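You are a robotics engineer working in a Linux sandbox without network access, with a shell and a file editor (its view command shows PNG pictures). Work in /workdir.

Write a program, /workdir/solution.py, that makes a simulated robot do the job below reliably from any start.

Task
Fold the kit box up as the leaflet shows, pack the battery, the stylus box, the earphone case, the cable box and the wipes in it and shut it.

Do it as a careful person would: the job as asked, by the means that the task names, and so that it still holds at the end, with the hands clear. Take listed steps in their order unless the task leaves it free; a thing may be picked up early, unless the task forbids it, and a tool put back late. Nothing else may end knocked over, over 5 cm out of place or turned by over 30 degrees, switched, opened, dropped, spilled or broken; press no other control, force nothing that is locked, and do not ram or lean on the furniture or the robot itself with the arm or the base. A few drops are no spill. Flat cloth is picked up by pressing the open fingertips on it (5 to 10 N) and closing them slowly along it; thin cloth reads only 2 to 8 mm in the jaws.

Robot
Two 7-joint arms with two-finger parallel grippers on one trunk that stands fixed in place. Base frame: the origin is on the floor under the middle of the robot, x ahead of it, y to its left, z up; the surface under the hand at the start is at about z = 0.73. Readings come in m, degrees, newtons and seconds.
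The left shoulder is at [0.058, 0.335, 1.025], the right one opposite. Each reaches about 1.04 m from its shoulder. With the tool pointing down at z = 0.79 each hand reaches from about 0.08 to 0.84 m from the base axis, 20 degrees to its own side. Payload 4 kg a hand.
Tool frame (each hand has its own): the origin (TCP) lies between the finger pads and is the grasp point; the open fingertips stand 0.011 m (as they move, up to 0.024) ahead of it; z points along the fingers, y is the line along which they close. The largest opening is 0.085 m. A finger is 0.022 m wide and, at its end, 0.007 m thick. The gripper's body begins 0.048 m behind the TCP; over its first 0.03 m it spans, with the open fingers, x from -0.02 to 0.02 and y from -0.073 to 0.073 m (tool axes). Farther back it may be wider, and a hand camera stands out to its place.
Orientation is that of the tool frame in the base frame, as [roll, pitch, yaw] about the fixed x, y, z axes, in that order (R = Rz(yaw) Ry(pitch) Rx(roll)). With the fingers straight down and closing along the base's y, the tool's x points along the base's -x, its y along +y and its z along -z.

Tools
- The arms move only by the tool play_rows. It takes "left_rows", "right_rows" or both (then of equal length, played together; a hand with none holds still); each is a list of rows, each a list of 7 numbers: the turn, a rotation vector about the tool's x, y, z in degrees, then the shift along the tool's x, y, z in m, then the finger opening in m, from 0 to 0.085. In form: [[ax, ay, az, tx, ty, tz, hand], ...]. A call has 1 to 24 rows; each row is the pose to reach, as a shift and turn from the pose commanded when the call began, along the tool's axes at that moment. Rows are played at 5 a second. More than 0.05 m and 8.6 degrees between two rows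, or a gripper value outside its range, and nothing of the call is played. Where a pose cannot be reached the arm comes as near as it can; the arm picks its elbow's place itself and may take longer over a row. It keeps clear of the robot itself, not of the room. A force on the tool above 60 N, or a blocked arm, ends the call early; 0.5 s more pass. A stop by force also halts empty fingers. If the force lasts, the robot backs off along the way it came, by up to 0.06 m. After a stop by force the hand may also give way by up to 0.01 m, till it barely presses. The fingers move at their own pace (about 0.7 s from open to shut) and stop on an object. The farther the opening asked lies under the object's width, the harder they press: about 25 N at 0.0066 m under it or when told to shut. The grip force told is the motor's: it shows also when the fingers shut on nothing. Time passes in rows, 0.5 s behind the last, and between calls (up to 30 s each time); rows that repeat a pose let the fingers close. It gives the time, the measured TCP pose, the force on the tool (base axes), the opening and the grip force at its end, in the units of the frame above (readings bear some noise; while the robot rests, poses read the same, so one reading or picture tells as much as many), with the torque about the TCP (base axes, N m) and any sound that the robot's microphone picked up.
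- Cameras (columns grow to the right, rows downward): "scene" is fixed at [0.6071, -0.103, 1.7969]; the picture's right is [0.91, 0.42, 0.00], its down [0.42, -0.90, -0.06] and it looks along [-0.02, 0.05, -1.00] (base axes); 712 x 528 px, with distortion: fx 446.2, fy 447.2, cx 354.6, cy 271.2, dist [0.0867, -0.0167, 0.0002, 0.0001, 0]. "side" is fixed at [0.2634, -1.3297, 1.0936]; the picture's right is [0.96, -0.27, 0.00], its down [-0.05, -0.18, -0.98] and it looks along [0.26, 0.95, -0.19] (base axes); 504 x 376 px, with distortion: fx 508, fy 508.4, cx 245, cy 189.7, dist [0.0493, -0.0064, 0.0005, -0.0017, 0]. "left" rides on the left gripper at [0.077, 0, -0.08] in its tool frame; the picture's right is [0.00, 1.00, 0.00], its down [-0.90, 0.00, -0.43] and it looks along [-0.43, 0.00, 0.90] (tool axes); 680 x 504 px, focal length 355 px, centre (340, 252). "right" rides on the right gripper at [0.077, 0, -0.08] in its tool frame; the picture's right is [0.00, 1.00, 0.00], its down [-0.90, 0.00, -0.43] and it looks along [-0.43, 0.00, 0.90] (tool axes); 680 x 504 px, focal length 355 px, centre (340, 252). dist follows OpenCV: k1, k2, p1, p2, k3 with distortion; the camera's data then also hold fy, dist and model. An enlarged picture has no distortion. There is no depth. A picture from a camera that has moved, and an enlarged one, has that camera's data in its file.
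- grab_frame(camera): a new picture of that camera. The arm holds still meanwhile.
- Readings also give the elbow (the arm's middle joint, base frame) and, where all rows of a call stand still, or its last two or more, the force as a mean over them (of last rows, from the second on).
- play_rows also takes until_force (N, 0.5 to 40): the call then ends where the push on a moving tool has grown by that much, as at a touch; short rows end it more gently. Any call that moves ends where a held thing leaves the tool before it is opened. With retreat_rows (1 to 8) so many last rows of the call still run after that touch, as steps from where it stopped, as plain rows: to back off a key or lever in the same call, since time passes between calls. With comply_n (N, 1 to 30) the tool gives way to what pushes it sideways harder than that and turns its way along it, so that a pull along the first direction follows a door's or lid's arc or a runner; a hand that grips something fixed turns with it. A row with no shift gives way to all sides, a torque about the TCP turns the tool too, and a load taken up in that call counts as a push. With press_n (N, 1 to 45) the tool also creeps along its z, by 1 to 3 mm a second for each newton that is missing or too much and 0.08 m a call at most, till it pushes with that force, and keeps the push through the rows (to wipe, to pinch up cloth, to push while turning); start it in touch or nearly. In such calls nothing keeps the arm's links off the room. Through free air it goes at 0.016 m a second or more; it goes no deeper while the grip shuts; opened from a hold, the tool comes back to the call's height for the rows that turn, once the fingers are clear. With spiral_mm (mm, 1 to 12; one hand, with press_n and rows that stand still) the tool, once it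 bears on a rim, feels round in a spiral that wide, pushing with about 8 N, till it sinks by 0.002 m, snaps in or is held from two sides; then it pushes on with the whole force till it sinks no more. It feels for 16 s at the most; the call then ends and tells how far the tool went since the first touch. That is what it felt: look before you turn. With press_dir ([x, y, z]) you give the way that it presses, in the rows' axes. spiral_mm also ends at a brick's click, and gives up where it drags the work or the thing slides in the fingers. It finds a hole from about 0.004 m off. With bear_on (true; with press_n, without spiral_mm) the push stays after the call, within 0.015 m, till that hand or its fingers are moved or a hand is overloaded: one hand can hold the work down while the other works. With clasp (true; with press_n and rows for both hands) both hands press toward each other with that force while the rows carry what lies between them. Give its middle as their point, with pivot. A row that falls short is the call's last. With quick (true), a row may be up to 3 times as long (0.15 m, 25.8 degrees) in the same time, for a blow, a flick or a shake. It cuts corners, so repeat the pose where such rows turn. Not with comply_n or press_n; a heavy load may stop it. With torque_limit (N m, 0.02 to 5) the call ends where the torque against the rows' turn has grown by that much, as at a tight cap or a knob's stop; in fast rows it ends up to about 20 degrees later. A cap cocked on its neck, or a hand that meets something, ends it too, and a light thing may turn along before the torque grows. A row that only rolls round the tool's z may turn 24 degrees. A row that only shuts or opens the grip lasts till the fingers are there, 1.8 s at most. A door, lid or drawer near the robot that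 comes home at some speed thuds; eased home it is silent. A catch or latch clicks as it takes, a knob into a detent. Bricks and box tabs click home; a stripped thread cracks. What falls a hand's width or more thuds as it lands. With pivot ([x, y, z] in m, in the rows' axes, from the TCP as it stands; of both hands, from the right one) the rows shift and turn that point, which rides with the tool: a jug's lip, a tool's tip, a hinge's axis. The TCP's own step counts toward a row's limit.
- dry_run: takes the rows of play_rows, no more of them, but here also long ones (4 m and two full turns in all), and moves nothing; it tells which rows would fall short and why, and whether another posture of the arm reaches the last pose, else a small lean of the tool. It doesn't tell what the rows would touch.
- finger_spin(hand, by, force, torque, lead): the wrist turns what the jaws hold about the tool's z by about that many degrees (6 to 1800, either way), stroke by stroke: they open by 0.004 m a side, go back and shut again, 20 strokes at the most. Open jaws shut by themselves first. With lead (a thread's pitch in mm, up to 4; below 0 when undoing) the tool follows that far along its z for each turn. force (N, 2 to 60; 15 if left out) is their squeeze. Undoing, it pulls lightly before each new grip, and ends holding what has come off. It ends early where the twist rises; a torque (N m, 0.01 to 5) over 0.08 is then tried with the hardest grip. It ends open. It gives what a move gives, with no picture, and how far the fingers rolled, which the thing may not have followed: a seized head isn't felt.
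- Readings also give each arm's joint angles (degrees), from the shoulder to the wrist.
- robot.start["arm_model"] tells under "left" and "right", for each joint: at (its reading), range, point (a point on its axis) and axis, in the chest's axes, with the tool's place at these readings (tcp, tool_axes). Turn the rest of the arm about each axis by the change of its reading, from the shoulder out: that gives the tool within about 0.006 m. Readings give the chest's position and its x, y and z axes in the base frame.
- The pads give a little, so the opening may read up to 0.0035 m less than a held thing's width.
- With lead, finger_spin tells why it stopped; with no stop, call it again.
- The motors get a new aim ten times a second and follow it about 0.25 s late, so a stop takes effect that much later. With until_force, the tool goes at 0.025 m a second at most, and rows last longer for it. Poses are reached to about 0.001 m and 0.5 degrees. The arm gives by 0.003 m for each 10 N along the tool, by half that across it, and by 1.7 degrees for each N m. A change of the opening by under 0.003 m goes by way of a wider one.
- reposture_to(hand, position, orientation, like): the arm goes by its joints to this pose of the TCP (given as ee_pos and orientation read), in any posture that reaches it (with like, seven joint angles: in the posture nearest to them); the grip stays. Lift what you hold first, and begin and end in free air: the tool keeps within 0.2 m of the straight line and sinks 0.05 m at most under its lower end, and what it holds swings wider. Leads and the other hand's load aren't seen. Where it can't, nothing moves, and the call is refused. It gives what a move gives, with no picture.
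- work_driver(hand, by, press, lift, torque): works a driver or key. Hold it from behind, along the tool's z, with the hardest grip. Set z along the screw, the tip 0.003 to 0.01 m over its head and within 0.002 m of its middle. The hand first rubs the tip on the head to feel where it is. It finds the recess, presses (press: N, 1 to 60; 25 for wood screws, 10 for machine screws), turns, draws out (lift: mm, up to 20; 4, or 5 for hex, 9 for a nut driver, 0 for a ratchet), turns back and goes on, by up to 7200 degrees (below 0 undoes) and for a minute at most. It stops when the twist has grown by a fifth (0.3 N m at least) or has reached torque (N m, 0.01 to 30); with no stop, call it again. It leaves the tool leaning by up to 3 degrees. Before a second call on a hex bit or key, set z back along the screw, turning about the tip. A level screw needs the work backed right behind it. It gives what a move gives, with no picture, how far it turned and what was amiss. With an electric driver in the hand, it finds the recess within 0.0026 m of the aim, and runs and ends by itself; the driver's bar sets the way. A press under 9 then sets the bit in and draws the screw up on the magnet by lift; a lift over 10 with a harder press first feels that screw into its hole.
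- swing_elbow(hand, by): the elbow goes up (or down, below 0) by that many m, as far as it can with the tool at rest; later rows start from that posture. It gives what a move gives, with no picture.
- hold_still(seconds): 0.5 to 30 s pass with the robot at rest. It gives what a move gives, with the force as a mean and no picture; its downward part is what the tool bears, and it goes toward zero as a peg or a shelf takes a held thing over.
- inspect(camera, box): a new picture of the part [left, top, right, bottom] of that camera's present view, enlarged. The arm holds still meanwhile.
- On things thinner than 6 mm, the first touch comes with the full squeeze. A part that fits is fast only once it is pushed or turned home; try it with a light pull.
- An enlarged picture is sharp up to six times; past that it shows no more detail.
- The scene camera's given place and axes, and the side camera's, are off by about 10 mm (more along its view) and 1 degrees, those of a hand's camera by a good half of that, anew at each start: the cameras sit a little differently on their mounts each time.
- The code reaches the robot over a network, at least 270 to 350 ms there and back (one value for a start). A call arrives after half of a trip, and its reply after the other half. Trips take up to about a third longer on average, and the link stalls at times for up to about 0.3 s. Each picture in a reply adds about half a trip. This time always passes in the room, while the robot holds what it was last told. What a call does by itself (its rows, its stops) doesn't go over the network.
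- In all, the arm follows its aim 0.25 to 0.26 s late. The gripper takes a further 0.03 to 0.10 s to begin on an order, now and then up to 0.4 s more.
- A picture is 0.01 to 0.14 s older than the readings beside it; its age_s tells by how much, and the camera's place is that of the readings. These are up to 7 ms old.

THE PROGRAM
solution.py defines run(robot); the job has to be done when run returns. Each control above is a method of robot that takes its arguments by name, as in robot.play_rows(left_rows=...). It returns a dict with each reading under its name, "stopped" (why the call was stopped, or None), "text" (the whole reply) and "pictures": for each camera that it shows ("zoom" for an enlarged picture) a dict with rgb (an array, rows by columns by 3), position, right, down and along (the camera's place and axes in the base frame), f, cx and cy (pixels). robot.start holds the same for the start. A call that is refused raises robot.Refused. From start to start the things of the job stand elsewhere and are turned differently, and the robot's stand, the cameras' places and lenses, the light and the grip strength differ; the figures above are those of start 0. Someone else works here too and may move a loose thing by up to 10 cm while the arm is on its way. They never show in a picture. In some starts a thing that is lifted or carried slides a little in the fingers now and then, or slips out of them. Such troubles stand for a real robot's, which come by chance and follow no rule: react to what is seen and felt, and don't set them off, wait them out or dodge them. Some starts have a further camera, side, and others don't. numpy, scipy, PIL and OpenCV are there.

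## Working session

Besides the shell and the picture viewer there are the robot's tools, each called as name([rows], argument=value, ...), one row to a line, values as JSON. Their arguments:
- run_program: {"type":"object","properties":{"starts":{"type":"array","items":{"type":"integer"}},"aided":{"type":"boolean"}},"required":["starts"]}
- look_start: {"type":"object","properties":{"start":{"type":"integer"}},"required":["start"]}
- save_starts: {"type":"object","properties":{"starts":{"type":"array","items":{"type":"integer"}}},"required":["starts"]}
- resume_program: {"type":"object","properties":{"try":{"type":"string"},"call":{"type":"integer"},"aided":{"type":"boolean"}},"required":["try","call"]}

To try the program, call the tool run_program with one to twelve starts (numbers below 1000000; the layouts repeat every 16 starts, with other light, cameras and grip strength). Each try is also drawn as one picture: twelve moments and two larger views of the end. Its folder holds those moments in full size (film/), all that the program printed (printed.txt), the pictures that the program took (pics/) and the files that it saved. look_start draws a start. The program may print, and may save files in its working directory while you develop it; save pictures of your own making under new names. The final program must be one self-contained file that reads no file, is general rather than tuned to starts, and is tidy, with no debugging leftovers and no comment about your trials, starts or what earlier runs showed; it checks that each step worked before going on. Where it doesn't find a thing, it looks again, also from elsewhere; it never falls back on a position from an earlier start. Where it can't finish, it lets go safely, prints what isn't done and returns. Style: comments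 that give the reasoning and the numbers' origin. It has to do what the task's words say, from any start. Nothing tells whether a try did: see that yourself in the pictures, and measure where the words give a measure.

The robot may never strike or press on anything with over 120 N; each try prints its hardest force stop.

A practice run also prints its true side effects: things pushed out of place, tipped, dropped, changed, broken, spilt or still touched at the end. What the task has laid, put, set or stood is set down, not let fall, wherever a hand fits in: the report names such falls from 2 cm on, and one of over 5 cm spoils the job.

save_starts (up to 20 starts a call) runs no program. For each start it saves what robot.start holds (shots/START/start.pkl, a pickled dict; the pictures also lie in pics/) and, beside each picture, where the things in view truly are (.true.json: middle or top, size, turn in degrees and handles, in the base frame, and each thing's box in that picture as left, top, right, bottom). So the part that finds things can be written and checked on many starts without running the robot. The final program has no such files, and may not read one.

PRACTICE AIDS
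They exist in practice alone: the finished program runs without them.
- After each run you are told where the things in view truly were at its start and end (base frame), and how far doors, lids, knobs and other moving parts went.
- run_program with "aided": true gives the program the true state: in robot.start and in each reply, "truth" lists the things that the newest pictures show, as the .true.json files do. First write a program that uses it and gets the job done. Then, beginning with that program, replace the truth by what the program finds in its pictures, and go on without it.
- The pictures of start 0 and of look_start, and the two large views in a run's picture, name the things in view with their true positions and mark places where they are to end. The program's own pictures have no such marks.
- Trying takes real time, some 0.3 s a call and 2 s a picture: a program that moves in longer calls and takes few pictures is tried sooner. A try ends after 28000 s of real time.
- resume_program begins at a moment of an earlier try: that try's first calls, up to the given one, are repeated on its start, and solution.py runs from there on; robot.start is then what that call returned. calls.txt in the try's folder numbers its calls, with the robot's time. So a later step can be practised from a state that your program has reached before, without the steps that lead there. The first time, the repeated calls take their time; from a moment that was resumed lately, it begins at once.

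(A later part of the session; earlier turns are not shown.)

```bash
cd /workdir && cat src/c_fold.py
```

```text
# The shut fingers are 12 mm thick and 22 mm wide at their end.
FACE = 6.0
# Where the left hand works the front wall: far enough from the middle to leave room for the right hand.
ROLL_X = -65.0
# Moment per mm of crease (N mm/mm): a peak as it breaks, at 15 to 20 degrees, then a plateau.
PEAK, PLATEAU = 1.45, 0.8


class Flap(namedtuple("Flap", "point inward height width")):
    """A flat flap: the place on its crease where it is worked, the way it folds, and its size."""

    def at(self, inward, z):
        return vec(*self.point, z) + self.n * inward

    @property
    def n(self):
        return vec(*self.inward, 0)

    def along(self, angle):
        """From the crease to the free edge, with the flap folded by `angle`."""
        return -self.n * cos(angle) + UP * sin(angle)

    def back(self, angle):
        """The normal of its outer face."""
        return -self.n * sin(angle) - UP * cos(angle)


class Folder:
    """Folds the blank: one hand pins it to the table, the other works."""

    def __init__(self, arms, eyes):
        self.arms, self.eyes = arms, eyes
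        self.box, self.table_edge, self.folds = None, None, {}
        self.holder, self.anchor, self.pressure = None, None, 0.0

    def search(self, views):
        """Looks for the box all over the table in the first view, and fits it in all of them."""
        model = box_model(self.folds)
        score, box = views[0].search(model, vec(500, -120), vec(280, 330), range(-48, 49, 3))
        box, support = self.eyes.fit(model, box, views[:1], (12, 5))
        note("search", score, support)
        if score < 0.3 or support < 15:
            return False
        self.box = self.eyes.fit(model, box, views, (30, 12, 5, 3), calibrate=not self.folds)[0]
        check(self, "found")
        return True

    def survey(self):
        """Finds the blank and the table's edge, from the start and again with the hands at home."""
        first = [self.eyes.view(camera, self.arms.robot.start["pictures"][camera]) for camera in Eyes.CAMERAS]
        self.search(first)
        self.arms.home(250)
        second = [self.eyes.view(camera) for camera in Eyes.CAMERAS]
        if not self.search(second):
            self.find_again()
        self.table_edge = self.eyes.table_edge([self.eyes.view(view.camera, view.picture) for view in first + second], self.box)
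        check(self, "edge")

    def find_again(self):
        self.arms.park()
        if not self.search([self.eyes.view("scene")]):
            raise Trouble("the box cannot be seen")

    def measure(self, strict=True):
        """Corrects the box's pose from the three cameras. Returns False if it is not near where it was.

        A true fit rests on 80 mm of edge or more and has no card outside its outline. A false one rests
        on 70 mm at the most, and a tenth or more of the band round it is card.
        """
        views = [self.eyes.close_up(self.box.to_base((0, -60, 0))[:2], 300), self.eyes.view("left"), self.eyes.view("right")]
        model, before = box_model(self.folds), self.box
        self.box, support = self.eyes.fit(model, before, views, (14, 6, 3), calibrate=not self.folds)
        note("measure", support, views[0].spill(model, self.box), *before.to_local(self.box.origin)[:2], self.box.yaw - before.yaw)
        check(self, "measured")
        if support < (30 + 500 * views[0].spill(model, self.box) if strict else 15):
            self.find_again()
            return False
        return np.linalg.norm(self.box.origin - before.origin) + 3 * abs(self.box.yaw - before.yaw) < 20

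    def look_from(self, **poses):
        """Brings the hands to poses over the box and measures it; if it has moved, they follow it and look again."""
        for attempt in range(5):
            self.arms.move(self.box, {hand: [pose] for hand, pose in poses.items()})
            if self.measure(strict=attempt < 2):
                return
        raise Trouble("the box cannot be measured")

    def go(self, hand, *way, touching=False, **options):
        """Moves one hand. The holder renews its pressure and leans against the worker's push meanwhile."""
        ways, in_touch = {hand: way}, [hand] if touching else []
        if self.holder not in (None, hand):
            tip = self.tip(self.holder)
            ways[self.holder] = [STAY if point.tip is None else To(tip, load=self.brace(point.load)) for point in way]
            in_touch.append(self.holder)
        done = self.arms.move(self.box, ways, touching=in_touch, **options)
        self.follow()
        return done

    def brace(self, load):
        """Pad on card holds 0.5 of the pressure and card on table 0.38; each takes about half the push."""
        push = -0.55 * np.asarray(load, float) * (1, 1, 0)
        return UP * self.pressure + push * min(1.0, 0.42 * self.pressure / max(np.linalg.norm(push), 1e-6))

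    def both(self, left, right, **options):
        return self.arms.move(self.box, {"left": left, "right": right}, **options)

    def tip(self, hand):
        return self.box.to_local(self.arms.tip(hand))

    def force(self, hand):
        return self.arms.force(hand) @ self.box.axes

    def follow(self):
        """The pads grip the card better than the table does, so the blank goes where the holder goes."""
        if self.holder:
            tip = self.arms.tip(self.holder)
            self.box.origin[:2] += (tip - self.anchor)[:2]
            self.anchor = tip

    def leaning(self, hand, x, y, toward):
        """An attitude that bears on both pads and leans as far as it takes to reach the point."""
        for lean in range(28, 50):
            attitude = pointing(toward - 180, lean, toward)
            wrist = self.box.to_base((x, y, 40)) - 333 * self.box.axes @ attitude[:, 2]
            if np.linalg.norm(wrist - SHOULDER[hand]) < 700:
                break
        return attitude

    def press(self, force):
        """Sets the holder's pressure, as far as the arm can bear it without counting as blocked."""
        self.pressure = min(force, 26 / self.arms.give(self.holder, self.anchor)[2, 2])

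    def pin(self, hand, x, y, force, attitude=None):
        self.go(hand, To((x, y, 70), attitude, 0), To((x, y, 12)), To((x, y, CARD)))
        self.holder, self.anchor = hand, self.arms.tip(hand)
        self.go(hand, To((x, y, CARD), load=UP * 0.7 * force), STAY, step=7)
        self.press(force)
        show(self, hand, "pin")

    def unpin(self, height=80):
        hand = self.holder
        tip = self.tip(hand)
        self.go(hand, To(tip, load=UP * 3), step=9, touching=True)
        self.holder = None
        self.go(hand, To(tip + UP * 10), To((*tip[:2], height)))

    def pry(self, hand, flap):
        """Raises a flat flap by pushing on its cut edge and carrying the edge up by friction.

        Pad on edge holds half of the push, so the push is kept near three times the force that breaks
        the crease. Returns False if the fingertips did not find the edge.
        """
        n, need = flap.n, PEAK * flap.width / flap.height
        self.press((6 + 2.1 * need) / 0.88 + need + 3)
        push = min(6 + 2.1 * need, 0.8 * self.pressure)
        edge = flap.at(-flap.height - FACE, 0)
        out = edge - n * 8
        # The second half of the push is set from the forces then felt, so that the fingertips stay on the table.
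        self.go(hand, To(out + UP * 8))
        self.go(hand, To(out, load=UP * 7), To(edge, load=UP * 8 - n * 2), To(edge, load=UP * 9 - n * 9), STAY, step=5)
        show(self, hand, "half")
        self.go(hand, To(self.tip(hand) * (1, 1, 0), load=UP * 6 - n * push), STAY, step=5, touching=True)
        show(self, hand, "edge")
        tip = self.tip(hand)
        if tip[2] > 1.6 or -self.force(hand) @ n < 0.4 * push:
            self.go(hand, To(tip + UP * 8 - n * 5), To(out + UP * 30), step=15)
            return False
        self.box.origin += self.box.axes @ n * ((tip - edge) @ n)
        edge = self.tip(hand)
        arc = [To(edge, load=UP * 2 - n * push)]
        for angle, share in ((3, 0.4), (7, 0.7), (12, 0.9), (18, 1), (25, 0.95), (33, 0.8), (42, 0.7), (51, 0.6), (60, 0.6)):
            load = flap.along(angle) * push * min(1, 1.5 - angle / 65) + flap.back(angle) * need * share
            arc.append(To(edge + (n + flap.along(angle)) * flap.height, load=load))
        self.go(hand, *arc, step=8, touching=True)
        show(self, hand, "arc")
        tip = self.tip(hand)
        self.go(hand, To(tip - n * 8), To((*(out - n * 5)[:2], tip[2])), step=15)
        return True

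    def crease(self, hand, flap, end, press, passes):
        """Pushes a raised flap over to `end`; it springs back to about 0.55 of that, more with each pass."""
        radius = flap.height - 14
        force = PLATEAU * flap.width / radius

        def on(angle, load):
            corner = flap.at(0, CARD / 2) + flap.along(angle) * radius + flap.back(angle) * CARD / 2
            return To(corner - flap.n * FACE, load=flap.back(angle) * load)

        way = [To(flap.at(-flap.height - 19, 25)), To(flap.at(-flap.height - 19, 2))]
        for angle in (25, 45, 65, 88):
            tip = flap.at(-flap.height * cos(angle) - 10, 2.5 + 0.75 * flap.height * (sin(angle) - sin(25)))
            way.append(To(tip, load=flap.back(angle) * force * 0.6 * (angle > 25)))
        over = [on(angle, force) for angle in np.linspace(105, end, 2 + int(end - 105) // 16)]
        over += [on(end, force + press)] + [STAY] * 3
        self.go(hand, *way, *over, step=14)
        show(self, hand, "crease")
        again = ([on(min(end - 15, 140), 1), on(105, 0)] + over[1:]) * (passes - 1)
        self.go(hand, *again, on(min(end - 15, 140), 1), on(100, 0), To(flap.at(-28, radius + 6)), To(flap.at(-28, 70)), step=16)

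    def stands(self, hand, flap):
        """Whether the hand's camera sees the table where the outer third of the flap lay."""
        spots = self.box.to_base([flap.at(-share * flap.height, 0) + np.cross(UP, flap.n) * aside
                                  for share in (0.65, 0.75, 0.85) for aside in range(-25, 26, 5)])
        card = np.nan_to_num(self.eyes.view(hand).likeness(spots[:, :2], CARD_COLOUR)).mean()
        note("stands", card)
        return card < 0.4

    def fold_flap(self, hand, heading, flap, spot, toward, end, press=0.0, passes=1):
        """Folds a flap with one hand while the other, leaning `toward`, pins the blank at `spot` and stays there."""
        holder = OTHER[hand]
        for attempt in range(4):
            attitude = self.leaning(holder, *spot, toward)
            self.look_from(**{holder: To((spot[0] + 40 * cos(toward), spot[1] + 40 * sin(toward), 100), attitude, 0),
                              hand: To(flap.at(-flap.height - 14, 100), pointing(heading), 0)})
            self.pin(holder, *spot, 22, attitude)
            # A flap that an earlier attempt left half raised offers no edge, but can be pushed over.
            if self.pry(hand, flap) or attempt:
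                self.crease(hand, flap, end, press, passes)
                if self.stands(hand, flap):
                    return
            self.arms.rise(hand, 100)
            self.unpin(100)
        raise Trouble("a flap could not be folded up")

    def fold_ear(self, hand, side, end, shift=0.0):
        """Squeezes an ear flat against its side wall, from where it springs back to square.

        The push starts low and far out on the ear, or the wall would give instead of the ear's crease. Then one
        finger carries the ear round while the other backs the wall. With the wall in the jaws, the blank
        can be slid away from the robot by `shift`.
        """
        low = 21 if end > 0 else 14

        def at(inward, past, z=low, opening=None):
            return To((side * (HALF_X - inward), end * (EAR_Y + past), z), opening=opening)

        self.go(hand, at(-40, 42, 70, 0), at(-40, 42))
        self.go(hand, at(-14, 42), at(2, 38), at(14, 29, 21), at(0, 24, 22, 48), STAY, at(0, -20, 24), To(opening=24),
                at(1.5, -20, 24, 3), STAY, STAY, step=15)
        show(self, hand, "squeeze"); see(self, "squeeze")
        if abs(shift) > 3:
            self.unpin()
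            self.go(hand, To(self.tip(hand) + vec(shift, 0, 0) @ self.box.axes), STAY, step=15, touching=True)
            self.box.origin[0] += shift
        self.go(hand, To(opening=24), at(0, -20, 24, 48), at(0, 24, 24), at(0, 24, 70), step=20)

    def near_side_spot(self):
        """Where along the near side to pry, and how much table lies in front of its edge there.

        The fingertips need 18 mm of table; short of that the middle is best, or else farther from the shoulder.
        """
        def margin(y):
            return self.box.to_base((-HALF_X - WALL, y, 0))[0] - self.table_edge

        def cost(y):
            span = np.linalg.norm((self.box.to_base((-175, y, 0)) - SHOULDER["right"])[:2])
            return 20 * max(0, 18 - margin(y)) + 2 * max(0, 262 - span) + abs(y)

        y = min(range(-45, 46, 5), key=cost)
        return y, margin(y)

    def raise_sides(self):
        """The side that has room to be pried goes first; the blank is then slid to make room for the other."""
        self.look_from(left=To((0, 90, 190), pointing(-90), 0), right=To((0, -200, 190), pointing(90), 0))
        first = -1 if self.near_side_spot()[1] > 22 else 1
        for side in (first, -first):
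            x, y = -40 * side, self.near_side_spot()[0] if side < 0 else 0
            self.fold_flap("right", 90, Flap((side * HALF_X, y), (-side, 0), WALL, 2 * HALF_Y), (x, y), 90, 148, press=13, passes=3)
            see(self, "side")
            self.press(20)
            self.fold_ear("right", side, 1)
            if side != first:
                shift = 0
            elif side < 0:
                shift = min(0, self.table_edge + 176 - self.box.origin[0])
            else:
                shift = max(0, 34 - self.near_side_spot()[1])
            self.fold_ear("right", side, -1, shift)
            self.folds.update({("side", side): (83, 6), ("front ear", side): (97, 10), ("back ear", side): (97, 10)})
            see(self, "ear")
            if self.holder:
                self.unpin()
            self.both([To((x, 150, 100))], [To((110 * side, -130, 100))])

    def raise_front(self):
        """The inner wall is folded up first; it is then the handle by which the front wall is raised."""
        hand = "left"
        crest = WALL + WALL_TOP
        self.look_from(left=To((0, 170, 100), pointing(-180)), right=To((0, -130, 100)))
        # A thing may lie right at the blank's edge. Coming off the card, the fingers edge it aside rather than land on it.
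        self.go(hand, To((0, 160, 40)), To((0, 160, 10)), To((0, 194, 10)), To((0, 188, 40)), step=15)
        self.fold_flap(hand, -180, Flap((0, HALF_Y + crest - 3), (0, -1), INNER + 3, 2 * HALF_X), (0, -50), -90, 122)
        self.go(hand, To((0, 135, 66), opening=60), STAY, STAY)
        self.go(hand, To((0, 133, 18)), To((0, 131, 18), opening=30), To((0, HALF_Y + crest, 18), opening=0), STAY, STAY,
                step=30)
        show(self, hand, "pinch")
        self.go(hand, *[To((0, HALF_Y + crest * cos(a), 18 + crest * sin(a)), load=(0, 7 * sin(a), -7 * cos(a)))
                        for a in range(10, 91, 10)], STAY, step=20)
        show(self, hand, "up"); see(self, "up")
        self.go(hand, To((0, 88, 68)), To((0, 98, 70), opening=44), To((0, 108, 110)))

    def roll_front(self):
        """One finger rolls the inner wall over and down while the other backs the front wall; then they close on it."""
        def lead(y, z, opening=36, load=(0, 0, 0)):
            return To((ROLL_X, y + opening / 2, z), opening=opening, load=load)

        self.go("left", lead(146, 110), lead(146, 62), lead(106, 68), lead(86, 76, load=(0, 3, 0)), step=30)
        self.go("left", lead(68, 76, load=(0, 4, 2)), lead(58, 67, load=(0, 4, 4)), lead(53, 55, load=(0, 2, 6)),
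                lead(52, 43, load=(0, 0, 11)), STAY, step=8)
        show(self, "left", "over")
        self.go("left", lead(48, 40, 31, (0, 0, 10)), lead(48, 33, 31, (0, 0, 14)), STAY, step=5)
        show(self, "left", "half")
        self.go("left", lead(56, 28, 23, (0, 0, 12)), STAY, lead(63, 23, 16, (0, 0, 7)), STAY, step=5)
        show(self, "left", "most")
        self.go("left", lead(70, 22, 5), STAY, STAY, step=5)
        show(self, "left", "shut")
        see(self, "rolled")

    def flatten_front(self):
        """The right jaws reach below the rolled wall's free edge; from there they have the leverage to press it flat."""
        def straddle(outer, z, opening):
            return To((-ROLL_X, outer - opening / 2, z), pointing(0), opening)

        self.unpin()
        self.go("right", To((-ROLL_X, 0, 80), pointing(0), 56), straddle(86, 80, 56), straddle(86, 50, 56))
        self.go("right", straddle(86, 9, 56), step=20)
        self.go("right", straddle(83, 9, 44), straddle(82, 9, 30), straddle(81, 9, 16), straddle(74, 9, 0), STAY, STAY, step=8)
        show(self, "right", "flat"); show(self, "left", "   "); see(self, "flat")
        self.go("left", To(opening=20), STAY, To((ROLL_X, 73, 14)), To(opening=0), STAY, STAY, step=15)
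        show(self, "right", "both"); show(self, "left", "   "); see(self, "both")
        middle = self.tip("right")[1]
        self.go("right", To(opening=30), STAY, To((-ROLL_X, middle, 75)), To((-ROLL_X, middle - 20, 80), pointing(90, 12, -90), 0))
        return middle

    def lock_front(self, middle):
        """Presses on the wall's top, which lies at Y = `middle`, till its two tabs click; that takes about 45 N."""
        top = vec(-ROLL_X, middle - 1, 48)
        self.go("right", To(top + UP * 20), To(top + UP * 6), To(top, load=UP * 15), STAY, step=15)
        show(self, "right", "on")
        for force in (46, 52, 55):
            if self.arms.clicks >= 2 or self.tip("right")[2] < 35:
                break
            self.both([To(self.tip("left") - UP * 2, load=UP * 8), STAY, STAY, STAY],
                      [To((*top[:2], self.tip("right")[2] - 2), load=UP * force), STAY, STAY, STAY], step=5, touching=SHOULDER, bend=45)
            show(self, "right", "top"); show(self, "left", "   ")
        self.go("right", To(top + UP * 6), To(top + UP * 60), step=12)
        see(self, "locked")

    def close_front(self):
        """Rolls the front wall over the ears and locks it; without both clicks it is rolled anew."""
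        for _ in range(3):
            self.roll_front()
            self.lock_front(self.flatten_front())
            if self.arms.clicks >= 2:
                self.folds.update({"front wall": (89, 1), "wall top": (91, 0), "inner wall": (90, 0)})
                for side in (1, -1):
                    self.folds.update({("side", side): (90, 1), ("front ear", side): (90, 0)})
                return
            self.pin("right", 0, -50, 22, self.leaning("right", 0, -50, -90))
            self.go("left", To(opening=44), STAY, To((ROLL_X, 85, 110)))
        raise Trouble("the front wall's tabs did not click home")

    def slide(self, place):
        """Slides the box to a new place by its front wall."""
        grip = To((ROLL_X, 73, 22), pointing(-180))
        self.go("left", grip, To(opening=0), STAY)
        self.box = place
        self.go("left", grip, STAY, step=15)
        self.go("left", To(opening=34), To((ROLL_X, 73, 100)), To((0, 60, 110), pointing(-110)))

    def square_up(self):
        """Both wings need table beside them, short of the leaflet, and the left hand has to reach the lid."""
        self.go("right", To((60, -120, 110)), To((0, -250, 110), pointing(90)))
        front = self.box.to_base((0, HALF_Y, 0))[1] + max(0, 45 - abs(self.box.yaw))
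        self.slide(Frame(np.clip(480, self.table_edge + 191, self.table_edge + 223), front - HALF_Y, 0))

    def azimuth(self, hand, x, y):
        """The way for the hand to lean over a point of the box: toward its shoulder, but not over the near wing."""
        out = self.box.to_local(SHOULDER[hand])[:2] - (x, y)
        return min(115, math.degrees(math.atan2(out[1], out[0])))

    def crease_lid_flaps(self):
        """Wings and tuck flap are creased while the table backs the lid.

        Laid right over, the wings spring back to square. The tuck flap is left short of that: the lid has no catch,
        and only the flap's push on the front wall keeps it shut.
        """
        for side in (1, -1):
            if side < 0 and self.box.origin[0] < 450:
                # The near wing would lie too close under the right shoulder; the far one no longer needs room.
                self.go("left", To((ROLL_X, 73, 100), pointing(-180), 34))
                self.slide(Frame(self.table_edge + 256, self.box.origin[1], 0))
            spot = (-45 * side, -180)
            self.fold_flap("right", 90, Flap((side * LID_X, -200), (-side, 0), WING, 130), spot, self.azimuth("left", *spot),
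                           170, press=12, passes=2)
            self.folds["wing", side] = (96, 4)
            see(self, "wing", at=(0, -130, 20))
            self.unpin(100)
            self.both([To((0, -40, 110))], [To((110 * side, -290, 100))])
        self.fold_flap("right", 0, Flap((0, LID_END), (0, 1), TUCK, 210), (-10, -172), self.azimuth("left", -10, -172), 105)
        self.folds["tuck flap"] = (60, 6)
        see(self, "flap", at=(0, -130, 20))
        self.unpin(100)

    def behind_lid(self, angle, offset):
        """Back wall and lid go up as one panel; this is a point `offset` behind its far corner and 20 mm lower."""
        return vec(0, -HALF_Y - PANEL * cos(angle) - offset, PANEL * sin(angle) - 20)

    def raise_back(self):
        """Lifting the lid by a wing breaks the back wall's crease and leaves room for the fingers behind it.

        A crease gives at once when it is bent back, so the jaws hold the wing a little past square.
        """
        def hold(angle, above=0.0, opening=None):
            lift = turn((-1, 0, 0), angle)
            attitude = lift @ turn((0, -1, 0), 10) @ pointing(90, 22, -90)
            tip = vec(0, -HALF_Y, 0) + lift @ vec(LID_X - 3.5, -135, 19 + above)
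            return To(tip - UP * lowest_corner(attitude, 3), attitude, opening)

        def push(angle, offset=8.0):
            """The fingers lean away, so that they bear on the lid's corner and clear the flap that sticks out there."""
            return To(self.behind_lid(angle, offset), pointing(90, 25, -90), 0, (0, -1.5, 0))

        self.both([To((-40, 0, 110), pointing(-180, 24, 90), 0)], [To((100, -280, 100))])
        self.look_from(left=To((-40, 0, 110)), right=hold(0, 60, 34))
        self.pin("left", -40, 0, 24)
        self.go("right", hold(0), To(opening=0), STAY, step=30)
        show(self, "right", "pinch")
        self.go("right", *[hold(angle) for angle in range(7, 50, 7)], STAY, step=20)
        show(self, "right", "lifted"); see(self, "lifted", at=(0, -130, 20))
        self.go("right", To(opening=34), To((100, -180, 170)), To((0, -310, 150), pointing(90, 25, -90), 0))
        see(self, "let go", at=(0, -130, 20))
        self.go("right", push(12, 35))
        self.go("right", *[push(angle) for angle in np.linspace(12, 94, 8)], STAY, STAY, step=20)
        show(self, "right", "back"); see(self, "back", at=(0, -130, 20))
        self.go("right", *[push(angle, 15) for angle in (75, 60, 45)], To((0, -290, 120)), To((0, -300, 240), pointing(0)), step=30)
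        self.unpin(120)
        self.folds.update({"back wall": (38, 8), "lid": (3, 6)})
        see(self, "rest", at=(0, -130, 20))

    def lower_lid(self):
        """The right jaws cup back wall and lid; the left fingers back the light box, then tuck the flap in."""
        hinge = vec(0, -HALF_Y, WALL + CARD / 2)

        def jaws(front, lean, load=(0, 0, 0)):
            """The open right hand, with the inner edge of its front fingertip at `front`."""
            attitude = pointing(0, lean, -90)
            middle = front - 42.5 * vec(0, cos(lean), sin(lean))
            return To(middle - UP * lowest_corner(attitude, 85), attitude, 85, load)

        def behind(angle, clear=0.0):
            return jaws(self.behind_lid(angle, 12.5 + clear) + UP * 5, 10)

        def on(elevation, radius, lean):
            out = CARD / 2 + 9 * max(0, sin(elevation - lean))
            return jaws(hinge + turn((1, 0, 0), elevation) @ vec(0, radius, out), lean, 2 * vec(0, -sin(elevation), cos(elevation)))

        def cup(elevation, load, gap=0.0):
            lean = elevation + 6.5
            return jaws(vec(0, -HALF_Y - CARD / 2 - gap, 38) + 85 * vec(0, cos(lean), sin(lean)), lean, load)

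        def tuck(elevation, angle, radius=24, force=0.0):
            """The left fingertips' upper edge on the flap, which hangs `angle` forward of plumb."""
            edge = hinge + turn((1, 0, 0), elevation) @ vec(0, PANEL - WALL, 0) + turn((1, 0, 0), angle) @ vec(0, CARD / 2, -radius)
            return To(edge + (0, 9.5, -11), load=force * vec(0, cos(angle), sin(angle)))

        self.arms.travel("left", self.box, (0, 130, 110), 90, 30, 90, 60)
        self.arms.travel("right", self.box, (0, -320, 240), 0)
        self.look_from(left=To((0, 130, 110)), right=jaws(vec(0, -280, 220), 10))
        self.both([To((0, 105, 28)), To((0, 88, 26))], [behind(30, 30)])
        self.go("right", *[behind(angle) for angle in (35, 50, 65, 80, 92)], on(80, 127, 12), on(70, 118, 16), on(58, 105, 22),
                on(46, 90, 28), on(36, 76, 32), cup(28, (0, -1, 2), 9), step=15)
        show(self, "right", "cup"); show(self, "left", "   "); see(self, "cup")
        self.go("right", cup(26, (0, -5, 2)), STAY, step=6)
        show(self, "right", "clamp"); show(self, "left", "   "); see(self, "clamp")
        self.go("left", To((0, 125, 30)), To((0, 125, 85)))
        self.both([tuck(20, 75, 30), tuck(20, 50), tuck(20, 35, force=3), tuck(20, 20, force=5), tuck(20, 5, force=6), STAY],
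                  [cup(20, (0, -1, 2)), STAY, cup(20, (0, -2, 2)), cup(20, (0, -4, 3)), cup(20, (0, -5, 3)), STAY], step=8)
        show(self, "right", "tuck"); show(self, "left", "   "); see(self, "tuck"); see(self, "tuck", cam="left")
        self.both([tuck(15, 3, 23, 6), tuck(10, 0, 13, 6), STAY], [cup(15, (0, -5, 4)), cup(10, (0, -5, 5)), STAY], step=5)
        show(self, "right", "in"); show(self, "left", "   "); see(self, "in")
        self.go("left", To((0, 100, 55)), To((0, 110, 30)), To((0, 88, 26)), step=20)
        see(self, "in")
        self.go("right", cup(5, (0, -3, 5)), cup(0, (0, -4, 6)), cup(-2, (0, -5, 12)), STAY, STAY, step=5)
        show(self, "right", "home"); show(self, "left", "   "); see(self, "home")
        self.go("right", cup(0, (0, -2, 0)), cup(3, (0, 0, 0), 5), STAY, step=4)
        show(self, "right", "off"); see(self, "off")
        self.both([To((0, 120, 32)), To((0, 140, 120))], [jaws(vec(0, -40, 100), 10), jaws(vec(0, -200, 230), 10)])
        see(self, "end"); see(self, "end", cam="left")

    def is_shut(self):
        """Seen at a slant from behind, a lid that gapes by 10 mm stands out 14 mm past the shut box's outline."""
        self.arms.travel("right", self.box, (0, -130, 220), -75, 35, -75)
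        self.go("right", To((0, -120, 160)))
        views = [self.eyes.close_up(self.box.origin[:2], 300), self.eyes.view("left"), self.eyes.view("right")]
        self.go("right", To((0, -130, 220)))
        model = box_model({**self.folds, "back wall": (89, 1), "lid": (92, 2), "tuck flap": (87, 0),
                           ("back ear", 1): (93, 0), ("back ear", -1): (93, 0)})
        box, support = self.eyes.fit(model, self.box, views, (14, 6, 3))
        note("shut", support, *[view.spill(model, box) for view in views], *self.box.to_local(box.origin)[:2])
        return max(view.spill(model, box) for view in views) < 0.06

    def shut_lid(self):
        for _ in range(3):
            self.lower_lid()
            if self.is_shut():
                return
            self.folds.update({"back wall": (65, 25), "lid": (55, 35)})
        raise Trouble("the lid does not stay shut")
```

```bash
cd /workdir && cat src/d_pack.py src/e_main.py && cat dev/dbg.py && cat dev/ed.py && cat dev/mk dev/last
```

```text
# The things to pack, with their width, length and height, and where each goes: the middle in the box's frame
# and the direction of its length. Fingers need 17 mm beside a thing and 29 mm toward a wall, so the long things
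# lie along the back, where the wall leans away, and the short ones in a row in front of them, 23 mm apart.
Thing = namedtuple("Thing", "name colour size place lengthwise")
THINGS = (Thing("battery", (-0.29, 0.41), (44, 88, 19), (-56, -32), 0),
          Thing("stylus box", (0.9, -0.05), (24, 105, 17), (48, -40), 0),
          Thing("earphone case", WHITE, (42, 52, 19), (-64, 26), 90),
          Thing("cable box", (0.3, -0.76), (38, 66, 18), (64, 17), 90),
          Thing("wipes", (-0.57, 0.0), (40, 56, 17), (0, 25), 90))
# Heights of the fingertips: when they grip a thing on the table, and when they carry it over the 48 mm walls.
GRIP, CARRY = 4.0, 66.0


class Packer:
    """Puts the things into the open box, looking before each grip and after each release."""

    def __init__(self, folder):
        self.folder, self.arms, self.eyes = folder, folder.arms, folder.eyes
        self.hand = None

    def find(self, thing, view, middle, span):
        """Looks only between the table's edge and the leaflets: they, and a pale floor, could pass for the white case."""
        low, high = np.clip([middle[0] - span[0], middle[0] + span[0]], self.folder.table_edge + 20, self.folder.table_edge + 405)
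        return self.eyes.find(block_model(thing), view, vec((low + high) / 2, middle[1]), vec((high - low) / 2, span[1]))

    def overview(self):
        """Where each thing lies according to the scene camera; None for those it does not show."""
        self.arms.park([self.hand] if self.hand else SHOULDER)
        self.hand = None
        middle = vec(self.folder.table_edge + 205, self.folder.box.origin[1] + 200)
        view = self.eyes.close_up(middle, 430)
        return {thing: self.find(thing, view, middle, (205, 360)) for thing in THINGS}

    def search(self, thing):
        lying = self.overview()[thing]
        for y in (300, 100, 500):
            if lying is None:
                spot = vec(self.folder.table_edge + 190, self.folder.box.origin[1] + y)
                self.take("left")
                self.arms.travel("left", BASE, (*spot, 220), -90, opening=85)
                lying = self.find(thing, self.eyes.view("left"), spot, (220, 160))
        if lying is None:
            raise Trouble(f"the {thing.name} cannot be found")
        return lying

    def take(self, hand):
        """Only one hand at a time is over the table."""
        if self.hand not in (None, hand):
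            self.arms.park([self.hand])
        self.hand = hand

    def plan(self, thing, lying):
        """Chooses the hand, its headings at both ends, and the pitch that lets it reach both.

        The pitch has to be the same at both ends for the thing to land flat. The hand's camera, which sticks out
        by 100 mm, has to stay off the leaflets: they stand 410 mm behind the table's edge and lean back by 1 in 2.
        """
        box, plans = self.folder.box, []
        ends = lying.to_base((0, 0, GRIP)), box.to_base((*thing.place, GRIP + CARD))
        for hand, (low, high) in HEADINGS.items():
            picks, drops = ([h for h in yaw + np.arange(-540, 541, 180) if low <= h <= high]
                            for yaw in (lying.yaw, box.yaw + thing.lengthwise))
            for pick, drop, pitch in itertools.product(picks, drops, range(-24, 25, 4)):
                cost = abs(pitch) * (1 if pitch > 0 else 1.5) + abs(pick - drop) / 30 + 10 * (hand == "right")
                for tip, heading, weight in zip(ends, (pick, drop), (1.5, 6)):
                    attitude = pointing(heading, pitch, heading + 180)
                    span = np.linalg.norm(tip - 333 * attitude[:, 2] - SHOULDER[hand])
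                    camera = BASE.to_local(tip + attitude @ (100, 0, -90))
                    cost += weight * max(0, span - 705, 265 - span)
                    cost += 4 * max(0, camera[0] - camera[2] / 2 - self.folder.table_edge - 385)
                plans.append((cost, hand, pick, drop, pitch))
        return min(plans)[1:]

    def fly(self, spot, height, heading, pitch, opening=None):
        """Moves the working hand over a spot; it turns only while it is well away from the leaflets."""
        arms, hand, limit = self.arms, self.hand, self.folder.table_edge + 300
        here = BASE.to_local(arms.tip(hand))
        if here[0] > limit + 5 and not arms.move(BASE, {hand: [To((limit, *here[1:]))]}):
            return False
        # The raised lid stands up to 190 mm high behind the box.
        level = max(height, here[2]) if here[1] < self.folder.box.origin[1] - HALF_Y else min(here[2], height + 60)
        return (arms.travel(hand, BASE, (min(spot[0], limit), spot[1], level), heading, pitch, heading + 180, opening)
                and (level < height + 3 and spot[0] < limit or arms.move(BASE, {hand: [To((*spot[:2], height))]})))

    def look(self, thing):
        """Finds a thing within 130 mm of the working hand."""
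        return self.find(thing, self.eyes.view(self.hand), self.arms.tip(self.hand), (130, 130))

    def packed(self, thing, lying, tolerance):
        """Wings and tuck flap come down 109 mm to either side and 63 mm in front of the middle."""
        if lying is None:
            return False
        width, length, _ = thing.size
        corners = self.folder.box.to_local(lying.to_base([(x, y, 0) for x, y in strip(length / 2, -width / 2, width / 2)]))
        astray = np.linalg.norm(corners[:, :2].mean(axis=0) - thing.place)
        note("lies", thing.name, *corners[:, :2].mean(axis=0), (lying.yaw - self.folder.box.yaw - thing.lengthwise + 90) % 180 - 90)
        return astray < tolerance and np.abs(corners[:, 0]).max() < 108 and -70 < corners[:, 1].min() and corners[:, 1].max() < 62

    def descend(self, spot, height, attitude=None):
        """Comes down to within 22 mm of `height`, slowly so that the arm settles, and the rest of the way by touch."""
        arms, hand = self.arms, self.hand
        return (arms.move(BASE, {hand: [To(spot + UP * (height + 52), attitude), To(spot + UP * (height + 22)), STAY]}, step=15)
                and arms.move(BASE, {hand: [To(spot + UP * height), STAY]}, until_force=4))

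    def grip(self, thing, lying, heading, pitch, along):
        """Grips a thing `along` from its middle and lifts it. Returns how high the fingertips were, or None."""
        arms, hand = self.arms, self.hand
        spot = lying.to_base((along, 0, 0)) - UP * TABLE
        arrived = self.descend(spot, GRIP, pointing(heading, pitch, heading + 180))
        height = GRIP if arrived else arms.tip(hand)[2] - TABLE + 1
        arms.move(BASE, {hand: [To(spot + UP * height, opening=thing.size[0] - 9), STAY, STAY]})
        show(self.folder, hand, "grip"); note("aim", *self.folder.box.to_local(spot)[:2])
        height = arms.tip(hand)[2] - TABLE
        if arms.width(hand) < thing.size[0] - 6:
            return None
        return height if arms.move(BASE, {hand: [To(spot + UP * (height + CARRY - GRIP))]}, step=20) else None

    def lay(self, thing, heading, pitch, height):
        """Carries the thing to its place and sets it down by touch; a look shows whether it has slid in the fingers."""
        arms, hand = self.arms, self.hand
        place = self.folder.box.to_base((*thing.place, 0)) - UP * TABLE
        if not self.fly(place, height + CARRY - GRIP, heading, pitch):
            return False
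        tip = BASE.to_local(arms.tip(hand))
        held, support = self.eyes.fit(block_model(thing, tip[2] - height), Frame(*tip[:2], heading), [self.eyes.view(hand)], (20, 8, 3))
        note("held", support, *Frame(*tip[:2], heading).to_local(held.origin)[:2], held.yaw - heading)
        if support > 8:
            place[:2] += tip[:2] - held.origin[:2]
        self.descend(place, height + CARD - 4)
        show(self.folder, hand, "down")
        return True

    def let_go(self, thing):
        """The jaws open only a little, as the neighbours lie close."""
        tip = BASE.to_local(self.arms.tip(self.hand))
        self.arms.move(BASE, {self.hand: [To(tip, opening=thing.size[0] + 7), STAY, To(tip + UP * 25), To((*tip[:2], CARRY + 10))]}, step=25)

    def pack_thing(self, thing, lying):
        misses = 0
        for attempt in range(10):
            lying = lying or self.search(thing)
            hand, pick, drop, pitch = self.plan(thing, lying)
            note("plan", thing.name, hand, pick, drop, pitch)
            self.take(hand)
            among_others = np.abs(self.folder.box.to_local(lying.origin)[:2] / (HALF_X, HALF_Y)).max() < 1
            self.fly(lying.origin, CARRY, pick, pitch, thing.size[0] + (9 if among_others else 18))
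            expected, lying = lying, self.look(thing)
            check(self.folder, thing.name, lying)
            if lying is None:
                continue
            turned = (lying.yaw - expected.yaw + 90) % 180 - 90
            if np.linalg.norm(lying.origin - expected.origin) > 20 or abs(turned) > 15:
                continue
            height = self.grip(thing, lying, pick + turned, pitch, (0, 0.2, -0.2)[misses % 3] * thing.size[1])
            misses += height is None
            # A thing that lands high has either slid down in the fingers or come to rest on a neighbour.
            laid = (height is not None and self.lay(thing, drop, pitch, height)
                    and self.arms.tip(hand)[2] - TABLE - height < CARD + 8 + 2 * attempt)
            self.let_go(thing)
            lying = self.look(thing)
            check(self.folder, thing.name, lying)
            if laid and self.packed(thing, lying, 8 + 4 * attempt):
                return
        raise Trouble(f"the {thing.name} could not be packed")

    def pack(self):
        """Packs the things in the task's order, then checks from above that each is still in its place."""
        self.arms.park()
        self.arms.home(420)
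        for _ in range(4):
            found = self.overview()
            if not self.folder.measure():
                self.hand = None
            astray = [thing for thing in THINGS if not self.packed(thing, found[thing], 60)]
            if not astray:
                return
            for thing in astray:
                self.pack_thing(thing, found[thing])
        raise Trouble("not all things stay in the box")


def run(robot):
    folder = Folder(Arms(robot), Eyes(robot))
    steps = [("find the blank", folder.survey),
             ("fold up the sides and ears", folder.raise_sides),
             ("raise the front wall", folder.raise_front),
             ("roll and lock the front wall", folder.close_front),
             ("square up the box", folder.square_up),
             ("crease the lid's flaps", folder.crease_lid_flaps),
             ("raise the back wall", folder.raise_back),
             ("pack the things", Packer(folder).pack),
             ("shut the lid", folder.shut_lid)]
    try:
        while steps:
            stage(folder, steps[0][0])
            steps[0][1]()
            steps.pop(0)
        print("The box is folded, packed and shut.")
    except (Trouble, robot.Refused) as trouble:
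        print(f"Stopped: {trouble}. Not done: {', '.join(name for name, _ in steps)}.")
        with suppress(Trouble, robot.Refused):
            folder.arms.withdraw()


np.set_printoptions(suppress=True, linewidth=200)
_log = open("log.txt", "w")
def print(*a):
    _log.write(" ".join(str(x) for x in a) + "\n"); _log.flush()
SHORTN = {"left side": "LS", "right side": "RS", "left front ear": "LFE", "right front ear": "RFE", "left back ear": "LBE", "right back ear": "RBE", "front wall": "FW", "wall top": "WT", "inner wall": "IW", "back wall": "BW", "lid": "LID", "left lid wing": "LW", "right lid wing": "RW", "lid flap": "TF"}
def truth_box(r):
    t = [t for t in r.get("truth", []) if t["name"] == "kit box"]
    if not t: return None
    t = t[0]; yaw = (t["yaw"] % 360) - 180
    ax = [np.array(k["axis"]) for k in r["truth"] if k["name"] in ("kit box front wall", "kit box wall top", "kit box inner wall", "kit box back wall", "kit box lid")]
    if ax:
        a = ax[0] * np.sign(ax[0] @ turn(UP, yaw)[:, 0]); yaw = (math.degrees(math.atan2(a[1], a[0])) + yaw) / 2
    return Frame(1000 * t["centre"][0], 1000 * t["centre"][1], yaw)
def show(f, hand, tag):
    print(tag, hand[0], np.round(f.tip(hand), 1), "F", np.round(f.force(hand), 1), "w%.1f" % f.arms.width(hand), (f.arms.now["stopped"] or "")[:30], "t%.0f" % f.arms.now["time"])
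_cams = {}
def zoom_at(robot, cam, p, half):
    c = _cams[cam] = _cams.get(cam) or robot.grab_frame(camera=cam)["pictures"][cam]
    d = p / 1000 - c["position"]; z = d @ c["along"]
    u, v = c["f"] * (d @ c["right"]) / z + c["cx"], c["f"] * (d @ c["down"]) / z + c["cy"]
    w = half / 1000 / z * c["f"]; H, W = c["rgb"].shape[:2]
    return robot.inspect(camera=cam, box=[int(x) for x in (max(0, u - w), max(0, v - w * .74), min(W, u + w), min(H, v + w * .74))])
def see(f, tag, cam="scene", half=200, at=(0, -20, 30)):
    robot = f.arms.robot
    r = robot.grab_frame(camera=cam) if cam in SHOULDER else zoom_at(robot, cam, f.box.to_base(at), half)
    b = truth_box(r)
    a = {t["name"][8:]: t["now"] for t in r.get("truth", []) if "now" in t and t["name"].startswith("kit box")}
    print("   ", tag, " ".join("%s=%.0f" % (SHORTN.get(k, k), v) for k, v in sorted(a.items())), "" if b is None else "err %s %.1f" % (np.round(f.box.to_local(b.origin)[:2]), b.yaw - f.box.yaw))
_jl = open("joints.txt", "w")
_play0 = Arms._play
def _play1(self, poses, options):
    try: return _play0(self, poses, options)
    finally:
        _jl.write("%.1f %s %s\n" % (self.now["time"], np.round(self.now["left_joint angles"]), np.round(self.now["right_joint angles"]))); _jl.flush()
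        for h, w in poses.items():
            d = np.linalg.norm(w[-1][0] - self.pose(h)[0])
            if d > 27: _jl.write("   bend %s %.1f %s\n" % (h, d, self.now["stopped"]))
        for k, v in self.now.items():
            if "heard" in k: print("SOUND", v)
            if "out of reach" in k or "clear" in k: print("SHORT", k, v, len(next(iter(poses.values()))))
        if self.now["stopped"] and "until_force" not in options: print("STOP", self.now["stopped"])
Arms._play = _play1
def truth_edge(r):
    for t in r.get("truth", []):
        if t["name"] == "castor body": return 1000 * t["centre"][0] - 236
        if t["name"] == "body rest": return 1000 * t["centre"][0] - 242
def note(*a): print("  #", *["%.2f" % x if isinstance(x, (float, np.floating)) else x for x in a])
_seen = {}
_view0 = Eyes.view
def _view1(self, camera, picture=None):
    if picture is None:
        r = self.robot.grab_frame(camera=camera); picture = r["pictures"][camera]; _seen.update({t["name"]: t for t in r.get("truth", [])})
    return _view0(self, camera, picture)
Eyes.view = _view1
def check(f, tag, lying=0):
    T = {t["name"]: t for t in f.arms.robot.start.get("truth", [])}; T.update(_seen)
    if not T: return
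    if tag == "edge": print("    edge %.0f true %.0f" % (f.table_edge, truth_edge(f.arms.robot.start) or 0)); return
    if lying != 0:
        t = T.get(tag)
        if t: print("    ", tag, "none" if lying is None else "err %s %.1f" % (np.round(1000 * np.array(t["centre"][:2]) - lying.origin[:2], 1), (t["yaw"] - lying.yaw) % 180 - 90), "z", t["centre"][2], "tilt", t.get("tilt"))
        return
    b = truth_box({"truth": list(T.values())})
    print("    ", tag, "err %s %.1f" % (np.round(f.box.to_local(b.origin)[:2], 1), b.yaw - f.box.yaw), "at", np.round(f.box.origin[:2]), "%.1f" % f.box.yaw)
    if tag == "measured" and RESCUE and (np.linalg.norm((b.origin - f.box.origin)[:2]) > 4 or abs(b.yaw - f.box.yaw) > 1.3): print("     RESCUE"); f.box = b
RESCUE = False
_calls = [0]
def stage(f, name):
    import pickle
    print("==", name, "t%.0f" % f.arms.now["time"])
    pickle.dump(dict(box=f.box and (*f.box.origin[:2], f.box.yaw), edge=f.table_edge, folds=f.folds, mounts=f.eyes.mounts, knowledge=f.eyes.knowledge, holder=f.holder, anchor=f.anchor, pressure=f.pressure,
                     aim=f.arms.aim, wanted=f.arms.wanted, opening=f.arms.opening, time=f.arms.now["time"], scene={k: v for k, v in f.eyes.scene.items() if k != "rgb"}), open("stage_%s.pkl" % name.replace(" ", "_").replace("'", ""), "wb"))
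    return
def sub(p, old, new, count=1):
    s=open(p).read(); assert old in s, (p, old[:60]); open(p,'w').write(s.replace(old,new,count))
def between(p,a,b,new):
    s=open(p).read(); i=s.index(a); j=s.index(b,i) if b else len(s); open(p,'w').write(s[:i]+new+s[j:])
A,B,C,D,E=['/workdir/src/'+n for n in ('a_motion.py','b_see.py','c_fold.py','d_pack.py','e_main.py')]
#!/bin/bash
cd /workdir; cat src/*.py dev/dbg.py dev/$1.py > solution.py; python3 -c "import ast;ast.parse(open('solution.py').read())"; date
#!/bin/bash
# logs of all starts of the last run; $1 = lines from the end
cd /workdir; n=$(ls runs | tail -1 | cut -c1-3)
for d in runs/${n}_*; do echo "== $d"; sed -E 's/ [A-Z]+=-?0\b//g' $d/log.txt | tail -${1:-200} | cut -c1-200; tail -8 $d/printed.txt; done
```

```bash
cd /workdir && ls runs | tail -30; for s in 19 20 21; do echo == $s; grep -n -E "half|edge|arc|pin|stands" runs/038_start$s/log.txt | head -24; done
```

```text
032_start14
032_start15
032_start2
032_start3
032_start4
032_start5
032_start6
032_start8
033_start12
034_start16
034_start17
034_start18
034_start19
034_start20
034_start21
034_start23
034_start25
034_start26
034_start29
034_start30
034_start31
037_start19
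038_start18
038_start19
038_start20
038_start21
038_start23
038_start25
038_start30
038_start31
== 19
2:  # search 0.96 395.03
4:  # search 0.88 601.37
6:    edge 187 true 188
12:pin l [40.1  0.3  2.4] F [ 1.1 -0.1 15.2] w0.0  t38
13:half r [-168.1   -0.7   -0.4] F [-7.8 -0.3 14.8] w0.0  t42
14:edge r [-165.8   -0.9    4. ] F [-16.7   2.4   0.4] w0.0  t43
17:pin l [39.5 -0.3  2.4] F [ 0.1 -0.8 17.9] w0.0  t56
18:half r [-168.5    0.4   -0.5] F [-8.2  0.7 14. ] w0.0  t60
19:edge r [-165.1    0.4    3.8] F [-15.4   0.1   0.5] w0.0  t61
21:  # stands 1.00
24:pin l [40.5 -0.4  2.4] F [ 2.1  0.7 16.3] w0.0  t86
25:half r [-168.    -0.8   -0.5] F [-7.9 -0.  13.3] w0.0  t90
26:edge r [-165.1   -0.9    2.7] F [-15.8   2.   -0.4] w0.0  t92
28:  # stands 1.00
31:pin l [39.1 -1.   2.4] F [-0.1  0.3 18.6] w0.0  t116
32:half r [-167.5   -0.3   -0.5] F [-8.4  1.1 14.3] w0.0  t120
33:edge r [-165.1   -0.5    2.8] F [-16.9   0.9  -0.4] w0.0  t122
35:  # stands 1.00
== 20
2:  # search 0.81 572.93
4:  # search 0.90 633.67
6:    edge 235 true 238
12:pin l [41.2 -0.2  2.2] F [-1.3  0.6 14.1] w0.2  t38
13:half r [-166.7   -2.5   -0.3] F [-7.4 -0.3 13. ] w0.0  t43
14:edge r [-165.    -2.4    0.7] F [-15.1   0.6  -0.4] w0.0  t45
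15:arc r [-149.    -2.6   36.2] F [-9.7  0.5  7.4] w0.0  t48
17:  # stands 0.00
26:pin l [-40.1  -0.8   2.2] F [ 0.7 -0.4 16.2] w0.2  t98
27:half r [167.2  -1.9  -0.2] F [ 9.3  0.7 11.3] w0.0  t102
28:edge r [166.3  -1.9  -0.3] F [15.2 -0.7  6.5] w0.0  t103
29:arc r [146.3  -2.   38.4] F [ 8.5 -0.4  5.3] w0.0  t106
31:  # stands 0.00
43:pin r [ -1.5 -49.7   2.3] F [ 2.   1.9 23.6] w0.0  t163
44:half l [  0.4 177.3  -0.1] F [ 0.6  9.8 12.2] w0.2  t167
45:edge l [  0.2 175.4  -0.1] F [-0.3 17.9  1. ] w0.2  t168
46:arc l [  0.7 156.   38.7] F [1.4 9.9 8.6] w0.2  t171
48:  # stands 0.00
49:pinch l [  1.6 130.3  19. ] F [1.2 3.3 1.4] w3.4  t183
54:half l [-63.9  64.3  32.8] F [ 2.6  0.3 18.6] w34.4  t197
73:pin l [ -45.1 -180.6    2.3] F [-0.   2.7 13.7] w0.0  t250
74:half r [ 154.6 -202.2   -0.2] F [ 7.8 -1.  10.6] w0.0  t255
75:edge r [ 153.4 -202.2   -0.2] F [16.8  0.8  6.8] w0.0  t256
76:arc r [ 137.7 -202.6   31.2] F [ 8.4 -0.5  6.1] w0.0  t259
== 21
2:  # search 0.82 524.80
4:  # search 0.94 643.95
6:    edge 288 true 288
12:pin l [-40.2   0.3   2.3] F [ 0.3  1.3 19.9] w0.0  t38
13:half r [167.1  -0.6  -0.1] F [12.2 -0.5  8.3] w0.1  t43
14:edge r [166.8  -1.   -0.1] F [14.8  1.9  7.3] w0.1  t44
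15:arc r [145.8  -0.9  38.3] F [ 8.1 -2.1  6. ] w0.1  t47
17:  # stands 0.00
26:pin l [40.5 -0.2  2.3] F [ 0.6 -1.4 19.7] w0.0  t99
27:half r [-169.6   -1.2   -0.1] F [-9.5 -1.6 18.9] w0.2  t103
28:edge r [-165.1   -1.8    4.4] F [-15.2   2.    0.6] w0.2  t105
31:pin l [41.4  0.5  2.3] F [ 0.7  1.6 20.3] w0.0  t118
32:half r [-166.9   -0.2   -0.3] F [-6.9  0.8 11.5] w0.2  t122
33:edge r [-165.6   -0.3    1.6] F [-14.5   1.8  -0.5] w0.2  t124
35:  # stands 1.00
38:pin l [41.3  0.5  2.3] F [ 0.5  1.6 18.5] w0.0  t149
39:half r [-166.9   -2.    -0.1] F [-6.6 -0.2 11. ] w0.2  t153
40:edge r [-165.3   -2.1    1.3] F [-15.6  -0.3  -0.1] w0.2  t155
41:arc r [-149.2   -2.1   35.5] F [-10.9  -0.5   7.1] w0.2  t158
43:  # stands 0.00
55:pin r [  0.8 -51.2   2.2] F [ 1.8 -0.7 18.8] w0.0  t217
56:half l [  0.4 177.6  -0.2] F [ 1.   7.8 12. ] w0.0  t221
57:edge l [  0.4 175.7  -0.1] F [-1.  19.7  1. ] w0.0  t222
58:arc l [  0.5 155.7  38.6] F [ 1.5 10.7 10.1] w0.0  t225
```

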